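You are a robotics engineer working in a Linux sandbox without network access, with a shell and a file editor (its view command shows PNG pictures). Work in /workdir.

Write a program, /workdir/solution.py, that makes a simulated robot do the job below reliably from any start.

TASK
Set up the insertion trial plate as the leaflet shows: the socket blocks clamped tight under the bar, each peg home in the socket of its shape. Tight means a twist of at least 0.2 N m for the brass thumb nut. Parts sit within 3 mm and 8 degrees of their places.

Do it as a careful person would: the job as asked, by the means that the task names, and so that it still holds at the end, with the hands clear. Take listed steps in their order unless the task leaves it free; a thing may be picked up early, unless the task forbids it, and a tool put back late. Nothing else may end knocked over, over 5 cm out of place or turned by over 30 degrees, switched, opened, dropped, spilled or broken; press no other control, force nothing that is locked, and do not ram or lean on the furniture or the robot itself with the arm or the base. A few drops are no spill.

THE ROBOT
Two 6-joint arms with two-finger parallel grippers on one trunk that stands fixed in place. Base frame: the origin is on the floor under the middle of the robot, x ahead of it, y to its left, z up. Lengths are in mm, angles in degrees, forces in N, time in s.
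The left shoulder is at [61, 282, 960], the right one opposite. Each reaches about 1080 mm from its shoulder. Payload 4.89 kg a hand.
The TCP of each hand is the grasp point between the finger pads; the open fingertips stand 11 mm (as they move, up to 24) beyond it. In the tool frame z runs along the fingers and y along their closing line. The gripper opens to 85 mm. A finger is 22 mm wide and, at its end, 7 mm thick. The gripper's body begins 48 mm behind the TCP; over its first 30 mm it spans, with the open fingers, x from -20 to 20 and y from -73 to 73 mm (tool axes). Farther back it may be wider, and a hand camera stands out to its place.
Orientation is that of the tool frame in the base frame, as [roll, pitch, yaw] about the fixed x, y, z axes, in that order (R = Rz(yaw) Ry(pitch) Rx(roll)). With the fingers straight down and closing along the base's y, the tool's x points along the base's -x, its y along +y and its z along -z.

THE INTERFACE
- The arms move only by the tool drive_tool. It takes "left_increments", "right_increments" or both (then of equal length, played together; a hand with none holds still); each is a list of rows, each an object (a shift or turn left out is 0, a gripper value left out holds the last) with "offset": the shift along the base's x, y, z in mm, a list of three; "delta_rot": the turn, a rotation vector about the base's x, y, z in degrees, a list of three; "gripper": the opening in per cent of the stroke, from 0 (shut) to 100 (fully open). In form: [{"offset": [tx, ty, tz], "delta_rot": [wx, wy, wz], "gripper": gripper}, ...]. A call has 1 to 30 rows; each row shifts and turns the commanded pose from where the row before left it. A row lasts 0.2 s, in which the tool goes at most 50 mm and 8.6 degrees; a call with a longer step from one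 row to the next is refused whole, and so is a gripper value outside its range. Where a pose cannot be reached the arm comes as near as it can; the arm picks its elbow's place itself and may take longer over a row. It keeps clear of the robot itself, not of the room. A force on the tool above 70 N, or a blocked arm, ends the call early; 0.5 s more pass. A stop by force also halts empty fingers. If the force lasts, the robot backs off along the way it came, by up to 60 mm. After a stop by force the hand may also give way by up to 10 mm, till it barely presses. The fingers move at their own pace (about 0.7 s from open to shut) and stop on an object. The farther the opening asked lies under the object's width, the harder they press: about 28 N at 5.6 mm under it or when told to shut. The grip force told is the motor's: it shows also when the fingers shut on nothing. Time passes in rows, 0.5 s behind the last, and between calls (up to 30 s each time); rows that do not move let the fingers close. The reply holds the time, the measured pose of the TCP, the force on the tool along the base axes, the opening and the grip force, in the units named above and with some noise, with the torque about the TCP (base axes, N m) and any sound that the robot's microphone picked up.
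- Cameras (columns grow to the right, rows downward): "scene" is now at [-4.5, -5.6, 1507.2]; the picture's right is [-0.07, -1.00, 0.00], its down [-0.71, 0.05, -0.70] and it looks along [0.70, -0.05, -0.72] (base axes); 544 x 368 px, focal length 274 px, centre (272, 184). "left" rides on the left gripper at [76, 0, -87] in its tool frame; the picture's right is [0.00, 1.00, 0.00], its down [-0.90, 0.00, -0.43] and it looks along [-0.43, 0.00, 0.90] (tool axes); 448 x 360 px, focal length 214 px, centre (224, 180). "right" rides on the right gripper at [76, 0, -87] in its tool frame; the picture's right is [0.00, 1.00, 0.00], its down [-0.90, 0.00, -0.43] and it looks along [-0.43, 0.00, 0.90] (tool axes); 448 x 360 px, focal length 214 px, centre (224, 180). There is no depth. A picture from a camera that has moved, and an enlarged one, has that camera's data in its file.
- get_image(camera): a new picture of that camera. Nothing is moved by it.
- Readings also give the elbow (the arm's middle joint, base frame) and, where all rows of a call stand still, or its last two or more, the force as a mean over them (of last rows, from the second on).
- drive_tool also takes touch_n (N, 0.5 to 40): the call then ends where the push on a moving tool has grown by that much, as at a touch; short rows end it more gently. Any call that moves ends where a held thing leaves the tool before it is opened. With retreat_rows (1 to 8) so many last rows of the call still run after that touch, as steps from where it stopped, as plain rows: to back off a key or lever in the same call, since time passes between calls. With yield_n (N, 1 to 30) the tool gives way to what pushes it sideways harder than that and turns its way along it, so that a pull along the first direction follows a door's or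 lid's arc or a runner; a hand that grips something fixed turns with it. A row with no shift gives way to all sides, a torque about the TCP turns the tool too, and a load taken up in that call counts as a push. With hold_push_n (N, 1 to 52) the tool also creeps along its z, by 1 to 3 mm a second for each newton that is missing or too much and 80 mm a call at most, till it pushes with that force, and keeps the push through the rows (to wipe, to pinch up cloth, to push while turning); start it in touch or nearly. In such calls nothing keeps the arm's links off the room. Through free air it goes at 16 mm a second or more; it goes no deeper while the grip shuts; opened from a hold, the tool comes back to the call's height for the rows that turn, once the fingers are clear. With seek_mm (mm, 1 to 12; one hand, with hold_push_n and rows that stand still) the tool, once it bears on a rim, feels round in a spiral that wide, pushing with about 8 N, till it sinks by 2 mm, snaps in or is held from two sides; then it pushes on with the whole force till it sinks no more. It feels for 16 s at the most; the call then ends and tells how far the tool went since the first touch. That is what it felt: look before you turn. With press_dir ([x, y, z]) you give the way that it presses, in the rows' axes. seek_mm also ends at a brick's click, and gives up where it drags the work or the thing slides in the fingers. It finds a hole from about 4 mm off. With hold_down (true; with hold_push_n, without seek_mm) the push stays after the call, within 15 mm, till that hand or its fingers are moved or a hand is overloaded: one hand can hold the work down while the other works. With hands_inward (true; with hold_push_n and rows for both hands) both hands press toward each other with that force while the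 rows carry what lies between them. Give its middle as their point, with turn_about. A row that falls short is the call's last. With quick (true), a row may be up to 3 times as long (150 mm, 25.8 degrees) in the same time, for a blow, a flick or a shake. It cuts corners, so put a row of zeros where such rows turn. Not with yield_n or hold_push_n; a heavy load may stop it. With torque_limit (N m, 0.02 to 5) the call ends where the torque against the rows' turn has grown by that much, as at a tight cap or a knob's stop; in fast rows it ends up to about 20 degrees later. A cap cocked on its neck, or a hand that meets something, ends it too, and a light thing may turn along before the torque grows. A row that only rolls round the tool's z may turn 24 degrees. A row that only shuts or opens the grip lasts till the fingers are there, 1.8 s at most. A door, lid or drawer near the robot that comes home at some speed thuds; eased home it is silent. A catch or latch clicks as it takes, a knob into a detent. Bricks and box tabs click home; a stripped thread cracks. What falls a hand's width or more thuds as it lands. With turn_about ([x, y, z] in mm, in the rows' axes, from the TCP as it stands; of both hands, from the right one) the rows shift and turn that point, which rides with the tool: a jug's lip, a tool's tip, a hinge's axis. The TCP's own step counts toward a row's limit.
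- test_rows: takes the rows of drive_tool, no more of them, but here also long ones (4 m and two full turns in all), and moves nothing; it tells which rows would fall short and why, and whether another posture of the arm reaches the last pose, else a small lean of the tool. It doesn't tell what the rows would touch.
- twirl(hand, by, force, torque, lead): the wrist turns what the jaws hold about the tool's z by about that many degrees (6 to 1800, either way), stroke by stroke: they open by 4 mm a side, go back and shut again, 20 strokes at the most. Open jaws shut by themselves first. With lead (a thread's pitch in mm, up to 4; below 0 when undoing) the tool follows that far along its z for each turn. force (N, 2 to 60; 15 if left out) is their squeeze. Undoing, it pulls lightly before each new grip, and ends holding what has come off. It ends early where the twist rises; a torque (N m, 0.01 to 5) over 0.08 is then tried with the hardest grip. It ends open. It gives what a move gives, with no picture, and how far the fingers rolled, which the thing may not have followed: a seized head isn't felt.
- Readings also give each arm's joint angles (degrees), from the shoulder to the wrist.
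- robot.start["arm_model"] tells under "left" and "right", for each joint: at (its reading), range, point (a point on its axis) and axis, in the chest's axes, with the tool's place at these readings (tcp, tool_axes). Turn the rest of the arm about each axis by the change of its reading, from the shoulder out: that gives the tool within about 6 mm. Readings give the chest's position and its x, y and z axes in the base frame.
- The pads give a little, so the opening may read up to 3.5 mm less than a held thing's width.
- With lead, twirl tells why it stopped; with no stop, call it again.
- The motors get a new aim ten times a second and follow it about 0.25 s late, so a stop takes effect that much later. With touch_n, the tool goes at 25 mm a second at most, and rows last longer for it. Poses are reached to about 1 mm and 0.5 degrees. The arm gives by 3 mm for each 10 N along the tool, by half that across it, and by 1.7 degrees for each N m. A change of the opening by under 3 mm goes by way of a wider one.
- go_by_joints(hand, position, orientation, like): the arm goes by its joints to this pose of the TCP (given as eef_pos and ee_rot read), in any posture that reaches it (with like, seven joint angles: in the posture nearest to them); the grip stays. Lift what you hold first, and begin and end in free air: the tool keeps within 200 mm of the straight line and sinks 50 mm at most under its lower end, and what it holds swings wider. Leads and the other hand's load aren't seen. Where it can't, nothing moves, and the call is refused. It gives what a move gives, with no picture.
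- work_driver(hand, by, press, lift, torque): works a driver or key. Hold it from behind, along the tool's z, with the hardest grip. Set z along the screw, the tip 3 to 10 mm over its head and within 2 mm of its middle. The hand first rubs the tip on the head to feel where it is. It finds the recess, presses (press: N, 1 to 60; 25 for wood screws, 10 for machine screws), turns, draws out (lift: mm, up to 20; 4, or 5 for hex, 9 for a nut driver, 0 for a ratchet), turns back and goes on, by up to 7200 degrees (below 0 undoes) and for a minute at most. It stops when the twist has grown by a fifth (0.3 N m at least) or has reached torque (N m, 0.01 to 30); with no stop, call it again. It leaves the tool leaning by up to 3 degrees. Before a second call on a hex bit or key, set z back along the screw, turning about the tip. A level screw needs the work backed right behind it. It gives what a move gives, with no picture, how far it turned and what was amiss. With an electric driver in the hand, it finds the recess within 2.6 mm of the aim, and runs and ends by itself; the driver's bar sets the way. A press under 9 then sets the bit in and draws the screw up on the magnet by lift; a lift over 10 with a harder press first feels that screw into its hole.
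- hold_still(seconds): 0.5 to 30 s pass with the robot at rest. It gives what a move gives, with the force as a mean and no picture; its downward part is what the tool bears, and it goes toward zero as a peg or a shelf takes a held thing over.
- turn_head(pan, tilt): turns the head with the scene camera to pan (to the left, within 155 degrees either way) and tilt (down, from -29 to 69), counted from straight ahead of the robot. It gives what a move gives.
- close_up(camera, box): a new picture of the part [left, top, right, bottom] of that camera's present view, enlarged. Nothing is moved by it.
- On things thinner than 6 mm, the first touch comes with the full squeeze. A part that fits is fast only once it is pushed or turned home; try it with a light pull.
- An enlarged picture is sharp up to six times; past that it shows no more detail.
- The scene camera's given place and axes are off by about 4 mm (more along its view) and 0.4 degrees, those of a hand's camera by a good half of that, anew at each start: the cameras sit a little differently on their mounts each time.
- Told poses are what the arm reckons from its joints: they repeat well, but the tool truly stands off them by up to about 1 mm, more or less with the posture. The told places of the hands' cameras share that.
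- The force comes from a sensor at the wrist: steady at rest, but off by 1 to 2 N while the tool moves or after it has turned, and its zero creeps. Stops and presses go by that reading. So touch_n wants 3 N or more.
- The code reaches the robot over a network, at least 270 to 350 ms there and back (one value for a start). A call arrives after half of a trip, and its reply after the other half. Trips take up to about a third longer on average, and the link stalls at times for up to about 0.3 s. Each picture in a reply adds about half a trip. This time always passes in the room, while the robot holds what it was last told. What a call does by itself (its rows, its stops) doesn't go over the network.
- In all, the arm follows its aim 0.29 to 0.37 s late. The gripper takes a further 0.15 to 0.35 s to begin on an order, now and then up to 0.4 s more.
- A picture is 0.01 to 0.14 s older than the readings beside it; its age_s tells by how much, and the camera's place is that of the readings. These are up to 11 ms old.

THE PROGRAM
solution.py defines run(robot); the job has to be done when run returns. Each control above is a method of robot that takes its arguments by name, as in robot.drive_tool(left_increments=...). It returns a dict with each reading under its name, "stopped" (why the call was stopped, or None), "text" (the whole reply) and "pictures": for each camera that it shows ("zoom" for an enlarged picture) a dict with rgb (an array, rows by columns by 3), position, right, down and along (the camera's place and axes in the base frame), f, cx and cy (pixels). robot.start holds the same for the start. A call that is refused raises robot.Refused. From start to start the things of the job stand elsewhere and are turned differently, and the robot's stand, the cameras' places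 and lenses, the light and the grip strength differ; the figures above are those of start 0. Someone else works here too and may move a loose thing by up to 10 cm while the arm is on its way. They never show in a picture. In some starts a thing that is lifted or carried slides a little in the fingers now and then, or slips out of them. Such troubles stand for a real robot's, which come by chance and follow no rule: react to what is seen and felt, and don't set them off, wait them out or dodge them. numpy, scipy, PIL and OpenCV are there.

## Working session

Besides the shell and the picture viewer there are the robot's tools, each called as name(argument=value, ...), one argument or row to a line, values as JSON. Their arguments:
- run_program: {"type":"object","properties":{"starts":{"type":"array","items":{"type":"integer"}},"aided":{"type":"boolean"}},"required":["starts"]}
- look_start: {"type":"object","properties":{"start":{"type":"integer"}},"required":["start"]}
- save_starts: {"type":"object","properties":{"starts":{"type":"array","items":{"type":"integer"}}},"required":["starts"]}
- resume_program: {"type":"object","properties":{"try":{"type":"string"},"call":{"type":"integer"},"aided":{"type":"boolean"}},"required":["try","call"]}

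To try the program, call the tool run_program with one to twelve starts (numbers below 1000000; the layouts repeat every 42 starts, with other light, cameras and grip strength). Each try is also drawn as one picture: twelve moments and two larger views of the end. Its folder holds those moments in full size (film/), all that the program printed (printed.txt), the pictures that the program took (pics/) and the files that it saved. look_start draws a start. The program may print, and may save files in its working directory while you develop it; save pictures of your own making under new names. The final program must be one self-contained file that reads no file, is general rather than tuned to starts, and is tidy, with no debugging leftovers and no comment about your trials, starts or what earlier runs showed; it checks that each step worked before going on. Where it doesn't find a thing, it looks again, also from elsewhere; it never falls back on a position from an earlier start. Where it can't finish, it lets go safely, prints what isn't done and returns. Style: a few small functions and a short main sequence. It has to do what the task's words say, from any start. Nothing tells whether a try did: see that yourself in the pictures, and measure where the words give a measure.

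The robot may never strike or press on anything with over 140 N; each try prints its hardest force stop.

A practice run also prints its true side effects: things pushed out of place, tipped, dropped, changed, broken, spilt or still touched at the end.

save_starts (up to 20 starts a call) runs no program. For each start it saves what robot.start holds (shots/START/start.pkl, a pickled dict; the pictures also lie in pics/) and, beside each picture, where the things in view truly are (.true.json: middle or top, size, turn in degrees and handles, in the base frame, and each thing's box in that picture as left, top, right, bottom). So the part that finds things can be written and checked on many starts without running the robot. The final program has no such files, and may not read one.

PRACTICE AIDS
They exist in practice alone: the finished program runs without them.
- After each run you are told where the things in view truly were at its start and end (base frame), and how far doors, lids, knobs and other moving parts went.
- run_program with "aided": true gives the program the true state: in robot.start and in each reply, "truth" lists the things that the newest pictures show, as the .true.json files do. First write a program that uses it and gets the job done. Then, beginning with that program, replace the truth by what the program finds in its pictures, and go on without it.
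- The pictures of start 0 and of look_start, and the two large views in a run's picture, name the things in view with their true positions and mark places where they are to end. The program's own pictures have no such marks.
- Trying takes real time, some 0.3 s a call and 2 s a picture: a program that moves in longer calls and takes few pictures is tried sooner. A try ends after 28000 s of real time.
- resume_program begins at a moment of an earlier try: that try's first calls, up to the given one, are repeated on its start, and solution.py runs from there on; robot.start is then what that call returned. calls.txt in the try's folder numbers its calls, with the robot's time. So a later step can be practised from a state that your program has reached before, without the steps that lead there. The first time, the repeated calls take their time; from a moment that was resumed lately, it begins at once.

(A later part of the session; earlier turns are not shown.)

```bash
cd /workdir; wc -l src/*.py; ls; ls runs 2>/dev/null | tail
```

```text
  343 src/a_shapes.py
  280 src/b_vision.py
  153 src/c_arm.py
  371 src/d_bench.py
  117 src/e_plan.py
  282 src/f_work.py
   18 src/g_main.py
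   23 src/x1.py
   34 src/x2.py
   24 src/x3.py
   42 src/x4.py
    8 src/x5.py
   16 src/x6.py
   42 src/x7.py
   44 src/x8.py
   37 src/x_core.py
   69 src/x_dev.py
 1903 total
lib.py
mk.sh
pics
runs
shots
solution.py
src
start0
tools
020_start51
020_start52
021_start131
021_start135
021_start136
021_start137
021_start138
021_start139
021_start140
021_start141
```

```bash
cd /workdir; cat src/a_shapes.py src/b_vision.py
```

```text
"""Sets up the insertion trial plate: socket blocks, clamp bar, thumb nuts, pegs.

Parts are found by matching the edges of their models to pictures: roughly with
the head camera, then closely with a hand camera. Lengths are in mm, angles in
degrees; a pose is a 4 x 4 matrix in the base frame.
"""
from dataclasses import dataclass, field
from functools import cache, cached_property
from itertools import product
from operator import itemgetter

import cv2
import numpy as np
from scipy.spatial.transform import Rotation

# ------------------------------------------------------------------ poses

X, Y, Z = np.eye(3)


def shift(*offset):
    pose = np.eye(4)
    pose[:3, 3] = np.ravel(offset)
    return pose


def turn(rotvec):
    pose = np.eye(4)
    pose[:3, :3] = Rotation.from_rotvec(rotvec, degrees=True).as_matrix()
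    return pose


def frame(origin, y_axis, z_axis):
    pose = shift(origin)
    pose[:3, :3] = np.column_stack([np.cross(y_axis, z_axis), y_axis, z_axis])
    return pose


def apply(pose, points):
    return np.asarray(points) @ pose[:3, :3].T + pose[:3, 3]


def raised(pose, height):
    return shift(0, 0, height) @ pose


def turn_about(pose, rotvec, point):
    return shift(point) @ turn(rotvec) @ shift(-np.asarray(point)) @ pose


def rotvec_between(start, end):
    return Rotation.from_matrix(end[:3, :3] @ start[:3, :3].T).as_rotvec(degrees=True)


def angle_between(start, end):
    return np.linalg.norm(rotvec_between(start, end))


def unit(vectors):
    return vectors / np.maximum(np.linalg.norm(vectors, axis=-1, keepdims=True), 1e-9)


def grid(*axes):
    return np.stack(np.meshgrid(*axes, indexing="ij"), -1).reshape(-1, len(axes))


def span(half, step):
    return np.arange(-int(half / step), int(half / step) + 1) * float(step)


inv, first = np.linalg.inv, itemgetter(0)

# ------------------------------------------------------------------ models


def rectangle(x0, x1, y0, y1):
    return np.array([(x0, y0), (x1, y0), (x1, y1), (x0, y1)], float)


def arc(x, y, radius, start, end, pieces):
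    angles = np.radians(np.linspace(start, end, pieces + 1))
    return np.column_stack([x + radius * np.cos(angles), y + radius * np.sin(angles)])


def circle(x, y, radius, pieces=24):
    return arc(x, y, radius / np.cos(np.pi / pieces), 0, 360, pieces)[:-1]


def side_normals(outline):
    along = unit(np.roll(outline, -1, 0) - outline)
    return np.column_stack([along[:, 1], -along[:, 0], np.zeros(len(outline))])


def grown(outline, by):
    after = side_normals(outline)[:, :2]
    before = np.roll(after, 1, 0)
    return outline + by * (before + after) / (1 + (before * after).sum(1, keepdims=True))


def edge(start, end, face_a, face_b, step, smooth=False):
    """Samples of an edge: point, direction, the normals of its two faces, smoothness."""
    start, end = np.array(start, float), np.array(end, float)
    count = max(1, round(np.linalg.norm(end - start) / step))
    points = start + np.outer((np.arange(count) + 0.5) / count, end - start)
    return np.column_stack([points, np.tile([*unit(end - start), *face_a, *face_b, smooth], (count, 1))])


def rim(outline, z, step, up=1, inner=0, outer=0):
    """A level loop of edges; inner and outer tell how far the faces beside it lean outward."""
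    def face(side, lean):
        return np.sin(np.radians(lean)) * side + np.cos(np.radians(lean)) * up * Z
    return np.vstack([edge([*a, z], [*b, z], face(side, inner), face(side, outer), step)
                      for a, b, side in zip(outline, np.roll(outline, -1, 0), side_normals(outline))])


def prism_edges(outline, z0, z1, step, chamfer=0.0):
    sides = side_normals(outline)
    edges = [edge([*corner, z0 + chamfer], [*corner, z1 - chamfer], a, b, 1.5 * step, a @ b > 0.8)
             for corner, a, b in zip(outline, np.roll(sides, 1, 0), sides)]
    for z, up in ((z0, -1), (z1, 1)):
        edges.append(rim(outline, z - up * chamfer, step, up, 45 if chamfer else 0, 90))
        if chamfer:
            edges.append(rim(grown(outline, -chamfer), z, step, up, 0, 45))
    return np.vstack(edges)


class Prism:
    """A convex solid between two heights."""

    def __init__(self, outline, z0, z1):
        sides = side_normals(outline)
        self.normals = np.vstack([sides, Z, -Z])
        self.limits = np.append((sides[:, :2] * outline).sum(1), [z1, -z0])
        self.corners = np.array([[*corner, z] for z in (z0, z1) for corner in outline])

    def distance(self, points):
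        return (points @ self.normals.T - self.limits).max(-1)

    def crossing(self, starts, ends, skin=0.0):
        """The shares of the way from each start to its end at which that line enters and leaves it."""
        room = self.limits - skin - starts @ self.normals.T
        rate = (ends - starts) @ self.normals.T + 1e-9
        return np.where(rate < 0, room / rate, 0).max(-1).clip(0), np.where(rate > 0, room / rate, 1).min(-1)


@dataclass(eq=False)
class Shape:
    edges: np.ndarray
    solids: list
    grips: list = field(default_factory=list)   # (point, closing direction, width)
    twins: list = field(default_factory=lambda: [np.eye(4)])   # turns that leave it the same
    fallen: list = field(default_factory=list)  # turns that lay it on another face
    rough_grips: list = field(default_factory=list)     # only good for moving it on the table
    pockets: list = field(default_factory=list)         # (outline, height of the floor)

    @property
    def corners(self):
        return np.vstack([solid.corners for solid in self.solids])

    @cached_property
    def hull(self):
        """Some points all over it."""
        return np.vstack([self.corners, self.edges[::len(self.edges) // 80 + 1, :3]])

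    def middle(self, pose):
        corners = apply(pose, self.corners)
        return (corners.min(0) + corners.max(0)) / 2

    def radius(self, pose):
        """How far it spreads around its middle, seen from above."""
        return np.linalg.norm((apply(pose, self.corners) - self.middle(pose))[:, :2], axis=1).max()

    def symmetry(self, pose):
        """How often it looks the same in a full turn about the vertical."""
        return sum((pose @ twin @ inv(pose))[2, 2] > 0.99 for twin in self.twins)

    def nearest_twin(self, pose, like):
        return min((pose @ twin for twin in self.twins), key=lambda twin: angle_between(twin, like))

    def resting(self, attitude):
        """The pose, turned by attitude, with the middle over the origin and the foot at z = 0."""
        corners = apply(attitude, self.corners)
        low, high = corners.min(0), corners.max(0)
        return shift(-(low[0] + high[0]) / 2, -(low[1] + high[1]) / 2, -low[2]) @ attitude

    @cached_property
    def propped(self):
        """Turns that tilt it every way in which it may lie against something, about 20 degrees apart."""
        ups, length = [], np.ptp(self.corners, axis=0)
        for polar in range(0, 181, 20):
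            ring = circle(0, 0, 1, max(4, round(18 * np.sin(np.radians(polar)) / 4) * 4))
            for way in unit(ring):
                attitude = turn(polar * np.append(way, 0))
                if (abs(attitude[2, :3]) @ length < 100 and
                        all((up @ twin)[2, :3] @ attitude[2, :3] < 0.98 for up in ups for twin in self.twins)):
                    ups.append(attitude)
        return ups


TABLE_Z = 740.0
PLATE_HEIGHT, POCKET_DEPTH = 12.0, 6.0
POCKET_YS, POCKET_X = (96, 32, -32, -96), 4.0
STUD_YS, STUD_X, STUD_HEIGHT = (146, -146), 27.0, 35.0
BLOCK_HEIGHT, TONGUE_HEIGHT, SOCKET_DEPTH = 34.0, 14.0, 26.0
BAR_HEIGHT, NUT_HEIGHT, PEG_LENGTH = 12.0, 15.0, 60.0
THREAD_PITCH, THREAD_START = 1.0, 5.9   # a nut meets the thread this far above the bar
GAP = 5.0   # between each open finger and the part
HALF_TURN = turn(180 * Z)
SECTIONS = {
    "arch": np.vstack([[(-8.5, -9), (8.5, -9)], arc(0, 0.5, 8.5, 0, 180, 8)]),
    "oval": np.vstack([arc(6, 0, 6, -90, 90, 6), arc(-6, 0, 6, 90, 270, 6)]),
    "keystone": np.array([(-6, -8), (6, -8), (11, 8), (-11, 8)], float),
    "diamond": np.array([(14, 0), (0, 10), (-14, 0), (0, -10)], float),
}
LEAFLET_ORDER = (("red", "arch"), ("green", "oval"), ("yellow", "keystone"), ("purple", "diamond"))


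def plate_shape():
    """Its origin is the middle of the top face; the studs stand on the +x side."""
    outline = rectangle(-49, 49, -162, 162)
    pockets = [rectangle(POCKET_X - 32.45, POCKET_X + 32.45, y - 21.45, y + 21.45) for y in POCKET_YS]
    edges = [rim(loop, 0, 3) for loop in [outline] + pockets]
    edges += [rim(circle(x, y, 4, 12), 0, 3) for x in (-1, -35) for y in STUD_YS]
    edges += [edge([*corner, 6], [*corner, STUD_HEIGHT - 2], a, b, 3, True) for y in STUD_YS
              for ring in [circle(STUD_X, y, 2.98)]
              for corner, a, b in zip(ring, np.roll(side_normals(ring), 1, 0), side_normals(ring))]
    studs = [Prism(circle(STUD_X, y, 3, 8), 0, STUD_HEIGHT) for y in STUD_YS]
    return Shape(np.vstack(edges), [Prism(outline, -PLATE_HEIGHT, 0)] + studs,
                 pockets=[(pocket, -POCKET_DEPTH) for pocket in pockets])


def block_shape(section):
    """Its origin lies under the socket; the tongue points along +y."""
    tower, tongue = rectangle(-20, 20, -20, 20), rectangle(-20, 20, 20, 42)
    edges = np.vstack([prism_edges(grown(tower, -0.35), 0.5, BLOCK_HEIGHT - 0.1, 3),
                       prism_edges(grown(tongue, -0.4), 0.5, TONGUE_HEIGHT - 0.1, 3)])
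    seam = (abs(edges[:, 1] - 20) < 0.5) & (edges[:, 2] < TONGUE_HEIGHT)
    edges = np.vstack([edges[~seam], rim(grown(section, 1.38), BLOCK_HEIGHT, 2)])
    return Shape(edges, [Prism(tower, 0, BLOCK_HEIGHT), Prism(tongue, 0, TONGUE_HEIGHT)],
                 grips=[((0, 0, 22), X, 40), ((0, 0, 24), Y, 40)],
                 fallen=[turn(90 * Y), turn(-90 * Y), turn(90 * X), turn(180 * Y)],
                 rough_grips=[((0, 0, 17), Z, 34), ((0, 11, 8), Y, 62), ((0, 28, 8), X, 40)],
                 pockets=[(grown(section, 1.38), BLOCK_HEIGHT - SOCKET_DEPTH)])


def peg_shape(section):
    sides = side_normals(section)
    lengths = np.linalg.norm(np.roll(section, -1, 0) - section, axis=1)
    flats = sides[lengths > 8]
    grips = [((0, 0, 48), a, np.ptp(section @ a[:2])) for i, a in enumerate(flats)
             if (flats[i + 1:] @ a < -0.999).any()]
    same = all(np.linalg.norm(section + corner, axis=1).min() < 0.01 for corner in section)
    twins = [np.eye(4), HALF_TURN] if same else [np.eye(4)]
    twins += [shift(0, 0, PEG_LENGTH) @ turn(180 * Y) @ twin for twin in twins]
    faces = [side for side in flats if side[0] > -0.01 and (side[1] > -0.01 or not same)]
    rough_grips = [(across * (width.max() + width.min()) / 2 + z * Z, across, np.ptp(width))
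                   for across in np.cross(Z, faces) for width in [section @ across[:2]] for z in (34, 50)]
    rough_grips.append((PEG_LENGTH / 2 * Z, Z, PEG_LENGTH))
    return Shape(prism_edges(section, 0.1, PEG_LENGTH - 0.1, 2, chamfer=1.0), [Prism(section, 0, PEG_LENGTH)],
                 grips, twins, [inv(frame([0, 0, 0], Z, -side)) for side in faces], rough_grips)


def bar_shape():
    beam, handle = rectangle(-158, 158, -7.5, 7.5), rectangle(-22, 22, -7, 7)
    edges = [prism_edges(grown(beam, -0.25), 0.2, BAR_HEIGHT - 0.25, 4),
             prism_edges(grown(handle, -0.3), BAR_HEIGHT, 39.8, 2)]
    edges += [rim(circle(x, 0, 3.5, 8), BAR_HEIGHT, 3) for x in STUD_YS]
    return Shape(np.vstack(edges), [Prism(beam, 0, BAR_HEIGHT), Prism(handle, BAR_HEIGHT, 40)],
                 grips=[((0, 0, 33), Y, 14)], twins=[np.eye(4), HALF_TURN],
                 fallen=[turn(90 * X)], rough_grips=[((0, 0, 24), X, 44), ((0, 0, 20), Z, 40)])


def nut_shape():
    head, hub = circle(0, 0, 12.4, 32), circle(0, 0, 7.1, 16)
    edges = [prism_edges(head, 5, NUT_HEIGHT, 2.5), prism_edges(hub, 0, 5, 2.5),
             rim(circle(0, 0, 3.8, 16), NUT_HEIGHT, 2), rim(circle(0, 0, 3.8, 16), 0, 2, up=-1)]
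    return Shape(np.vstack(edges), [Prism(circle(0, 0, 12.4, 12), 5, NUT_HEIGHT), Prism(circle(0, 0, 7, 8), 0, 5)],
                 grips=[((0, 0, 7.5), X, 25)], twins=[turn(a * Z) for a in range(0, 360, 30)],
                 fallen=[turn(180 * X), turn(90 * X)], rough_grips=[((0, 0, 7.5), Z, NUT_HEIGHT)])


def holder_shape():
    flange, body = rectangle(-106, 106, -25, 25), rectangle(-100, 100, -20, 20)
    pockets = [rectangle(x - 15, x + 15, -15, 15) for x in (-75, -25, 25, 75)]
    edges = [prism_edges(flange, 0, 3, 6), prism_edges(body, 3, 18, 6)] + [rim(pocket, 18, 6) for pocket in pockets]
    return Shape(np.vstack(edges), [Prism(flange, 0, 3), Prism(body, 0, 18)], twins=[np.eye(4), HALF_TURN],
                 pockets=[(pocket, 4) for pocket in pockets])


def leaflet_shape():
    """The sheet, with a margin, and the room behind it; the origin is the middle of its foot."""
    outline = rectangle(-6, 150, -222, 222)
    return Shape(prism_edges(outline, 0, 305, 10), [Prism(outline, -70, 305)])


def any_peg_shape():
    """A round rod that looks enough like every peg to spot one."""
    section = circle(0, 0, 10, 12)
    return Shape(prism_edges(section, 0, PEG_LENGTH, 3), [Prism(section, 0, PEG_LENGTH)],
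                 fallen=[turn(yaw * Z) @ turn(90 * X) for yaw in range(0, 180, 12)])


def pad_marks():
    """The light side faces of the fully open finger pads, in the tool frame."""
    edges = []
    for side in (-1, 1):
        inner, outer, back = side * 44.27, side * 49.38, side * 42.79
        edges += [edge([11, y, -23], [11, y, 4], X, X, 1) for y in (inner, outer)]
        edges += [edge([11, inner + side, z], [11, outer - side, z], X, X, 0.25) for z in (-25.45, 8.6)]
        edges.append(edge([-11, back, -18], [-11, back, 2], X, X, 1))
    return Shape(np.vstack(edges), [])


PLATE, BAR, NUT = plate_shape(), bar_shape(), nut_shape()
HOLDER, LEAFLET, ANY_PEG, PADS = holder_shape(), leaflet_shape(), any_peg_shape(), pad_marks()
BLOCKS = {colour: block_shape(SECTIONS[name]) for colour, name in LEAFLET_ORDER}
PEGS = {name: peg_shape(section) for name, section in SECTIONS.items()}


def fingertip(opening):
    """How far the fingertips stand beyond the TCP; they swing on an arc."""
    return np.sqrt(57.15 ** 2 - (opening / 2 - 5.7) ** 2) - 32.7


def hand_solids(opening, tip):
    """The fingers, the body, the camera and the wrist, in the tool frame."""
    half, wide = opening / 2, min(opening / 2 + 50, 74)
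    finger = [(11, 7.5, 8, 0), (11, 15, 35, 8), (20, 19, 47, 35), (20, min(36, 74 - half), 62, 47)]
    solids = [Prism(rectangle(-x, x, half, half + y) * side, tip - z0, tip - z1)
              for x, y, z0, z1 in finger for side in (1, -1)]
    return solids + [Prism(rectangle(-20, 20, -wide, wide), -78, -48), Prism(rectangle(-40, 40, -70, 70), -150, -78),
                     Prism(rectangle(40, 102, -28, 28), -125, -70), Prism(rectangle(-50, 50, -50, 50), -300, -150)]


@cache
def hand_points(width):
    """Points all through the hand, with its fingers ready to grip this width."""
    points = []
< truncated line 339 >
        low, high = solid.corners.min(0), solid.corners.max(0)
        step = 5 if high[2] > -20 else 11 if high[2] > -140 else 50
        points.append(grid(*(np.linspace(a, b, int((b - a) / step) + 2) for a, b in zip(low, high))))
    return np.vstack(points)

# ------------------------------------------------------------------ edge matching

DIRECTIONS, FAR = 12, 3000.0


def disc(radius):
    return cv2.getStructuringElement(cv2.MORPH_ELLIPSE, (2 * radius + 1,) * 2)


def direction_of(normals):
    return np.round(np.arctan2(normals[:, 1], normals[:, 0]) / np.pi * DIRECTIONS).astype(int) % DIRECTIONS


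def sharp_slope(rgb, order):
    """The picture's slope in one direction, without that of soft shadows."""
    fine, soft = (cv2.Sobel(cv2.GaussianBlur(rgb, (0, 0), blur), cv2.CV_32F, *order) / 8 for blur in (1.0, 4.0))
    return np.clip(fine - soft, np.minimum(fine, 0), np.maximum(fine, 0))


class View:
    """A picture and its camera, whose pose has x to the right, y down and z along the view."""

    def __init__(self, picture, camera):
        self.rgb = np.asarray(picture["rgb"], np.float32)
        self.camera, self.focal = camera, picture["f"]
        self.centre = np.array([picture["cx"], picture["cy"]]) - 0.5
        self.size = np.array(self.rgb.shape[1::-1])
        self.clear = np.zeros(self.rgb.shape[:2], np.float32)   # how deep each pixel sees
        self.clear[3:-3, 3:-3] = FAR
        self.smooth = cv2.GaussianBlur(self.rgb, (0, 0), 0.8)
        self.maps = {}

    def project(self, points):
        local = (points - self.camera[:3, 3]) @ self.camera[:3, :3]
        return self.centre + self.focal * local[..., :2] / np.maximum(local[..., 2:], 1)

    def scale(self, points):
        """Pixels to the mm at these points."""
        return self.focal / np.maximum((points - self.camera[:3, 3]) @ self.camera[:3, 2], 1)

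    def cover(self, solids, pose):
        """Marks what lies behind these solids as not to be seen."""
        to_solid = inv(pose) @ self.camera
        for solid in solids:
            corners = self.project(apply(pose, solid.corners))
            (x0, y0), (x1, y1) = np.clip([corners.min(0) - 4, corners.max(0) + 5], 0, self.size).astype(int)
            rays = grid(*(np.arange(a, b) - c for a, b, c in zip((x0, y0), (x1, y1), self.centre)), [self.focal])
            enter, leave = solid.crossing(to_solid[:3, 3], apply(to_solid, rays * FAR / self.focal), skin=-0.5)
            patch = self.clear[y0:y1, x0:x1].T
            patch[:] = np.minimum(patch, np.where(enter < leave, enter * FAR + 2, FAR).reshape(patch.shape))

    def explain(self, shape, pose):
        """Rubs out the edges of a thing that is known, so that they aren't taken for another's."""
        points, normals = visible_edges(shape, pose, self)
        halves = normals[:, ::-1] * [3, -3] * self.scale(points)[:, None]
        lines = np.clip(self.project(points)[:, None] + halves[:, None] * [[-1], [1]], -FAR, FAR).round().astype(np.int32)
        self.maps = {0: self.edge_map(0)}
        for index, layer in enumerate(self.maps[0]):
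            some = ((direction_of(normals) - index + 2) % DIRECTIONS <= 4) & self.lookup(points)[2]
            cv2.polylines(layer, lines[some], False, 0, int(5 + self.scale(pose[:3, 3]).clip(0, 4)))

    def lookup(self, points):
        """The rows and columns at which these points appear, and whether they are in plain view."""
        cols, rows = np.clip(self.project(points) + 0.5, 0, self.size - 1).astype(int).T
        return rows, cols, self.focal / self.scale(points) < self.clear[rows, cols]

    def edge_map(self, slack):
        """For each direction, how surely (0 to 1) a sharp edge lies within slack pixels."""
        if slack in self.maps:
            return self.maps[slack]
        if slack:
            maps = [cv2.blur(cv2.dilate(layer, disc(slack)), (slack | 1,) * 2) for layer in self.edge_map(0)]
        else:
            gx, gy = sharp_slope(self.rgb, (1, 0)), sharp_slope(self.rgb, (0, 1))
            xx, xy, yy = (cv2.GaussianBlur((a * b).sum(2), (0, 0), 1.0) for a, b in ((gx, gx), (gx, gy), (gy, gy)))
            self.noise = max(float(np.percentile(np.sqrt(xx + yy), 35)), 0.15)
            maps = []
            for angle in np.arange(DIRECTIONS) * np.pi / DIRECTIONS:
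                c, s = float(np.cos(angle)), float(np.sin(angle))
                across = np.maximum(c * c * xx + 2 * c * s * xy + s * s * yy, 0)
                strength = np.sqrt(across) - 1.7 * np.sqrt(np.maximum(xx + yy - across, 0))
                strength = np.maximum(strength, 0)
                maps.append(strength / (strength + 1.5 * self.noise))
        self.maps[slack] = np.array(maps)
        return self.maps[slack]


def visible_edges(shape, pose, view):
    """The model's edge points that face the camera, and their normals in the picture."""
    eye = apply(inv(pose), view.camera[:3, 3])
    edges = shape.edges
    a, b = (((eye - edges[:, :3]) * edges[:, k:k + 3]).sum(1) > 0 for k in (6, 9))
    edges = edges[np.where(edges[:, 12] > 0, a != b, a | b)]
    for solid in shape.solids:
        enter, leave = solid.crossing(edges[:, :3], eye, skin=0.5)
        edges = edges[enter >= leave]
    points = apply(pose, edges[:, :3])
    along = (view.project(points + edges[:, 3:6] @ pose[:3, :3].T) - view.project(points))
    plain = np.linalg.norm(along, axis=1) > 0.2 * view.scale(points)
    return points[plain], unit(along[plain, ::-1] * [1, -1])


def scores(shape, views, pose, shifts, slack, needed=0.4):
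    """For each shift of the pose, the share of the model's edges that the views show. Hidden edges
    don't count, so long as the needed share is in plain view."""
    total, count, least = np.zeros((3, len(shifts)))
    for view in views:
        points, normals = visible_edges(shape, pose, view)
        if slack > 0.5 and len(points) > 120:
            points, normals = (a[::len(a) // 120 + 1] for a in (points, normals))
        if not len(points):
            continue
        maps = view.edge_map(int(min(round(slack * np.median(view.scale(points))), 9)))
        width, height = view.size.tolist()
        layers = np.int32(direction_of(normals) * height * width)
        lens = view.camera[:3, :3] @ np.array([[view.focal, 0, 0], [0, view.focal, 0], [*view.centre + 0.5, 1]])
        start, moves = np.float32((points - view.camera[:3, 3]) @ lens).T, np.float32(shifts @ lens).T
        for begin in range(0, len(shifts), 256):
            some = slice(begin, begin + 256)
            u, v, depth = start[:, None] + moves[:, some, None]
            pixels = (np.clip(v / depth, 0, height - 1).astype(np.int32) * width
                      + np.clip(u / depth, 0, width - 1).astype(np.int32))
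            seen = abs(depth) < view.clear.take(pixels)
            total[some] += (maps.take(pixels + layers) * seen).sum(1)
            count[some] += seen.sum(1)
        least = np.maximum(least, needed * len(points))
    return total / (np.maximum(count, least) + 10)


def search(shape, views, poses, shifts, slack):
    """The best shift of each of these poses, as (score, pose), best first."""
    found = []
    for pose in poses:
        result = scores(shape, views, pose, shifts, slack)
        found.append((result.max(), shift(shifts[result.argmax()]) @ pose))
    return sorted(found, key=first, reverse=True)


def nearest_edges(view, pixels, normals, reach):
    """How far along the normals the clearest near edge lies, in pixels, and how clear it is."""
    steps = span(reach + 1.5, 0.5)
    profile = 0
    for aside in (-1.2, 0, 1.2):
        at = pixels[:, None] + normals[:, None] * steps[:, None] + aside * normals[:, None, ::-1] * [1, -1]
        profile += cv2.remap(view.smooth, *at.astype(np.float32).transpose(2, 0, 1), cv2.INTER_LINEAR) / 3
    slope = np.linalg.norm(profile[:, 2:] - profile[:, :-2], axis=2)
    before, here, after, steps = slope[:, :-2], slope[:, 1:-1], slope[:, 2:], steps[2:-2]
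    view.edge_map(0)
    clear = (here ** 2 / (here ** 2 + (5 * view.noise) ** 2)) * (here > before) * (here >= after)
    best = np.arange(len(pixels)), (clear * np.exp(-(steps / reach) ** 2)).argmax(1)
    bend = np.minimum(before[best] - 2 * here[best] + after[best], -1e-6)
    return steps[best[1]] + np.clip(0.25 * (before[best] - after[best]) / bend, -0.5, 0.5), clear[best]


def refine(shape, views, pose, axes, doubt):
    """Least squares fit to the nearest edges. doubt tells how far the pose is likely to be
    off, in mm along and in degrees about the axes of the frame axes."""
    moved, doubt = np.zeros(6), np.array(doubt, float)
    origin, basis = axes[:3, 3], axes[:3, :3]
    for reach in (0.8, 0.6, 0.45, 0.35, 0.35):
        normal, pull = np.diag(doubt ** -2), -moved / doubt ** 2
        for view in views:
            points, normals = visible_edges(shape, pose, view)
            seen = view.lookup(points)[2]
            if not seen.any():
                continue
            points, normals = points[seen], normals[seen]
            pixels, scale = view.project(points), np.median(view.scale(points))
            reach_px = max(reach * scale, 1.2)
            offsets, clear = nearest_edges(view, pixels, normals, reach_px)
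            motions = [*basis.T] + [np.cross(np.radians(axis), points - origin) for axis in basis.T]
            slopes = np.column_stack([((view.project(points + 0.01 * motion) - pixels) * normals).sum(1) * 100
                                      for motion in motions])
            weights = clear / (1 + (2 * offsets / reach_px) ** 2) / (0.7 ** 2 + (0.15 * scale) ** 2)
            normal += slopes.T @ (slopes * weights[:, None])
            pull += slopes.T @ (offsets * weights)
        step = np.linalg.solve(normal, pull)
        moved += step
        pose = shift(basis @ step[:3]) @ turn_about(pose, basis @ step[3:], origin)
    return pose


def match(shape, views, pose):
    """By how much the views show more of the model's edges at this pose than beside it."""
    aside = max(4, 14 / views[0].scale(pose[:3, 3]))
    beside = np.array([[*spot, 0] for radius in (aside, 2 * aside) for spot in circle(0, 0, radius, 8)])
    result = scores(shape, views, pose, np.vstack([np.zeros(3), beside]), 0)
    return result[0] - np.median(result[1:])


def fit(shape, views, pose, axes, leeway):
    """Fits a thing that lies within leeway of pose: mm along and degrees about the axes of
    the frame axes. Returns (match, pose)."""
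    leeway, origin, basis = np.array(leeway, float), axes[:3, 3], axes[:3, :3]
    step = min(np.degrees(0.6 / np.linalg.norm(apply(pose, shape.corners) - origin, axis=1).max()), 2.5)
    shifts = grid(*(span(most, 0.7) for most in leeway[:3]))
    found = []
    for angles in grid(*(span(most, step) for most in leeway[3:])):
        turned = turn_about(pose, basis @ angles, origin)
        far = ((shifts / leeway[:3]) ** 2).sum(1) + ((angles / leeway[3:]) ** 2).sum()
        result = scores(shape, views, turned, shifts @ basis.T, 0.3) - 0.02 * far
        found.append((result.max(), shift(basis @ shifts[result.argmax()]) @ turned))
    pose = refine(shape, views, max(found, key=first)[1], axes, np.minimum(leeway / 2, 2))
    return match(shape, views, pose), pose


def settle(shape, views, pose):
    """Fits a thing at rest that is within 2 mm of pose. Returns (match, pose)."""
    yaw = min(np.degrees(2.2 / shape.radius(pose)), 8) if shape.symmetry(pose) < 9 else 0.1
    return fit(shape, views, pose, shift(shape.middle(pose)), (2.2, 2.2, 0.1, 0.15, 0.15, yaw))


def spots_around(point, radius, step=2):
    return grid(point[0] + span(radius, step), point[1] + span(radius, step), [TABLE_Z])


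def rough_poses(shape, views, relief, spots, attitudes, slack):
    """Some different poses, best first, in which the views may show a thing that rests on one
    of these spots, in one of these attitudes and turned any way about the vertical."""
    found, centre = [], spots.mean(0)
    for attitude in attitudes:
        rest, alike = shape.resting(attitude), shape.symmetry(attitude)
        step = min(np.degrees(1.8 * slack / shape.radius(rest)), 7 * slack)
        for yaw in np.arange(0, 360 / alike, step) if alike < 9 else [0]:
            pose = turn(yaw * Z) @ rest
            shifts = relief.rests(apply(pose, shape.hull), spots) - centre
            found += search(shape, views, [shift(centre) @ pose], shifts, slack)
    distinct = []
    for _, pose in sorted(found, key=first, reverse=True)[:100]:
        if all(angle_between(shape.nearest_twin(pose, other), other) > 12 * slack for other in distinct):
            distinct.append(pose)
        if len(distinct) == 12:
            break
    return distinct


def find(shape, views, relief, spots, attitudes):
    """Looks for a thing that rests in one of these attitudes. Returns (match, pose)."""
    poses = rough_poses(shape, views, relief, spots, attitudes, 1.2)[:4]
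    return max((settle(shape, views, pose) for pose in poses), key=first)


def nudge(shape, views, pose, slack):
    """The best pose close to this one, as (score, pose)."""
    arms = [np.linalg.norm(np.cross(axis, shape.corners - shape.middle(np.eye(4))), axis=1).max() for axis in (X, Y, Z)]
    turns = grid(*(np.degrees([-slack / arm, 0, slack / arm]) for arm in arms)) @ pose[:3, :3].T
    poses = [turn_about(pose, rotvec, shape.middle(pose)) for rotvec in turns]
    return search(shape, views, poses, grid(*3 * [span(slack, slack / 2)]), slack / 1.5)[0]


def find_propped(shape, views, relief, spots, like):
    """Looks for a thing that lies tilted in any way. Returns (match, pose)."""
    poses = [like] + rough_poses(shape, views, relief, spots, shape.propped, 2.8)
    for slack, kept in ((4, 13), (3, 9), (3, 7), (2, 5), (2, 4), (1.2, 3), (1.2, 3), (0.7, 3), (0.7, 2)):
        found = sorted((nudge(shape, views, pose, slack) for pose in poses), key=first, reverse=True)
        poses = [pose for _, pose in found[:kept]]
    poses = [refine(shape, views, pose, shift(shape.middle(pose)), [1] * 6) for pose in poses]
    return max(((match(shape, views, pose), pose) for pose in poses), key=first)


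MOUNT = shift(75.9, 0, -87) @ turn(-25.5 * Y) @ turn(90 * Z)


def told_camera(picture):
    camera = shift(picture["position"])
    axes = np.column_stack([picture["right"], picture["down"], picture["along"]])
    camera[:3, :3] = Rotation.from_matrix(axes).as_matrix()
    return camera


def fit_mount(pictures):
    """The hand camera's true pose in the tool frame, from pictures of the open fingers."""
    views = [View(picture, MOUNT) for picture in pictures]
    coarse = grid(span(8, 0.8), span(8, 0.8), span(15, 1.0)) @ MOUNT[:3, :3].T
    pose = search(PADS, views, [np.eye(4)], coarse, 0.5)[0][1]
    pose = search(PADS, views, [pose], grid(span(1, 0.25), span(1, 0.25), span(2, 0.4)) @ MOUNT[:3, :3].T, 0)[0][1]
    pose = refine(PADS, views, pose, np.eye(4), (2, 2, 2, 0.25, 0.25, 0.25))
    return match(PADS, views, pose), inv(pose) @ MOUNT
```

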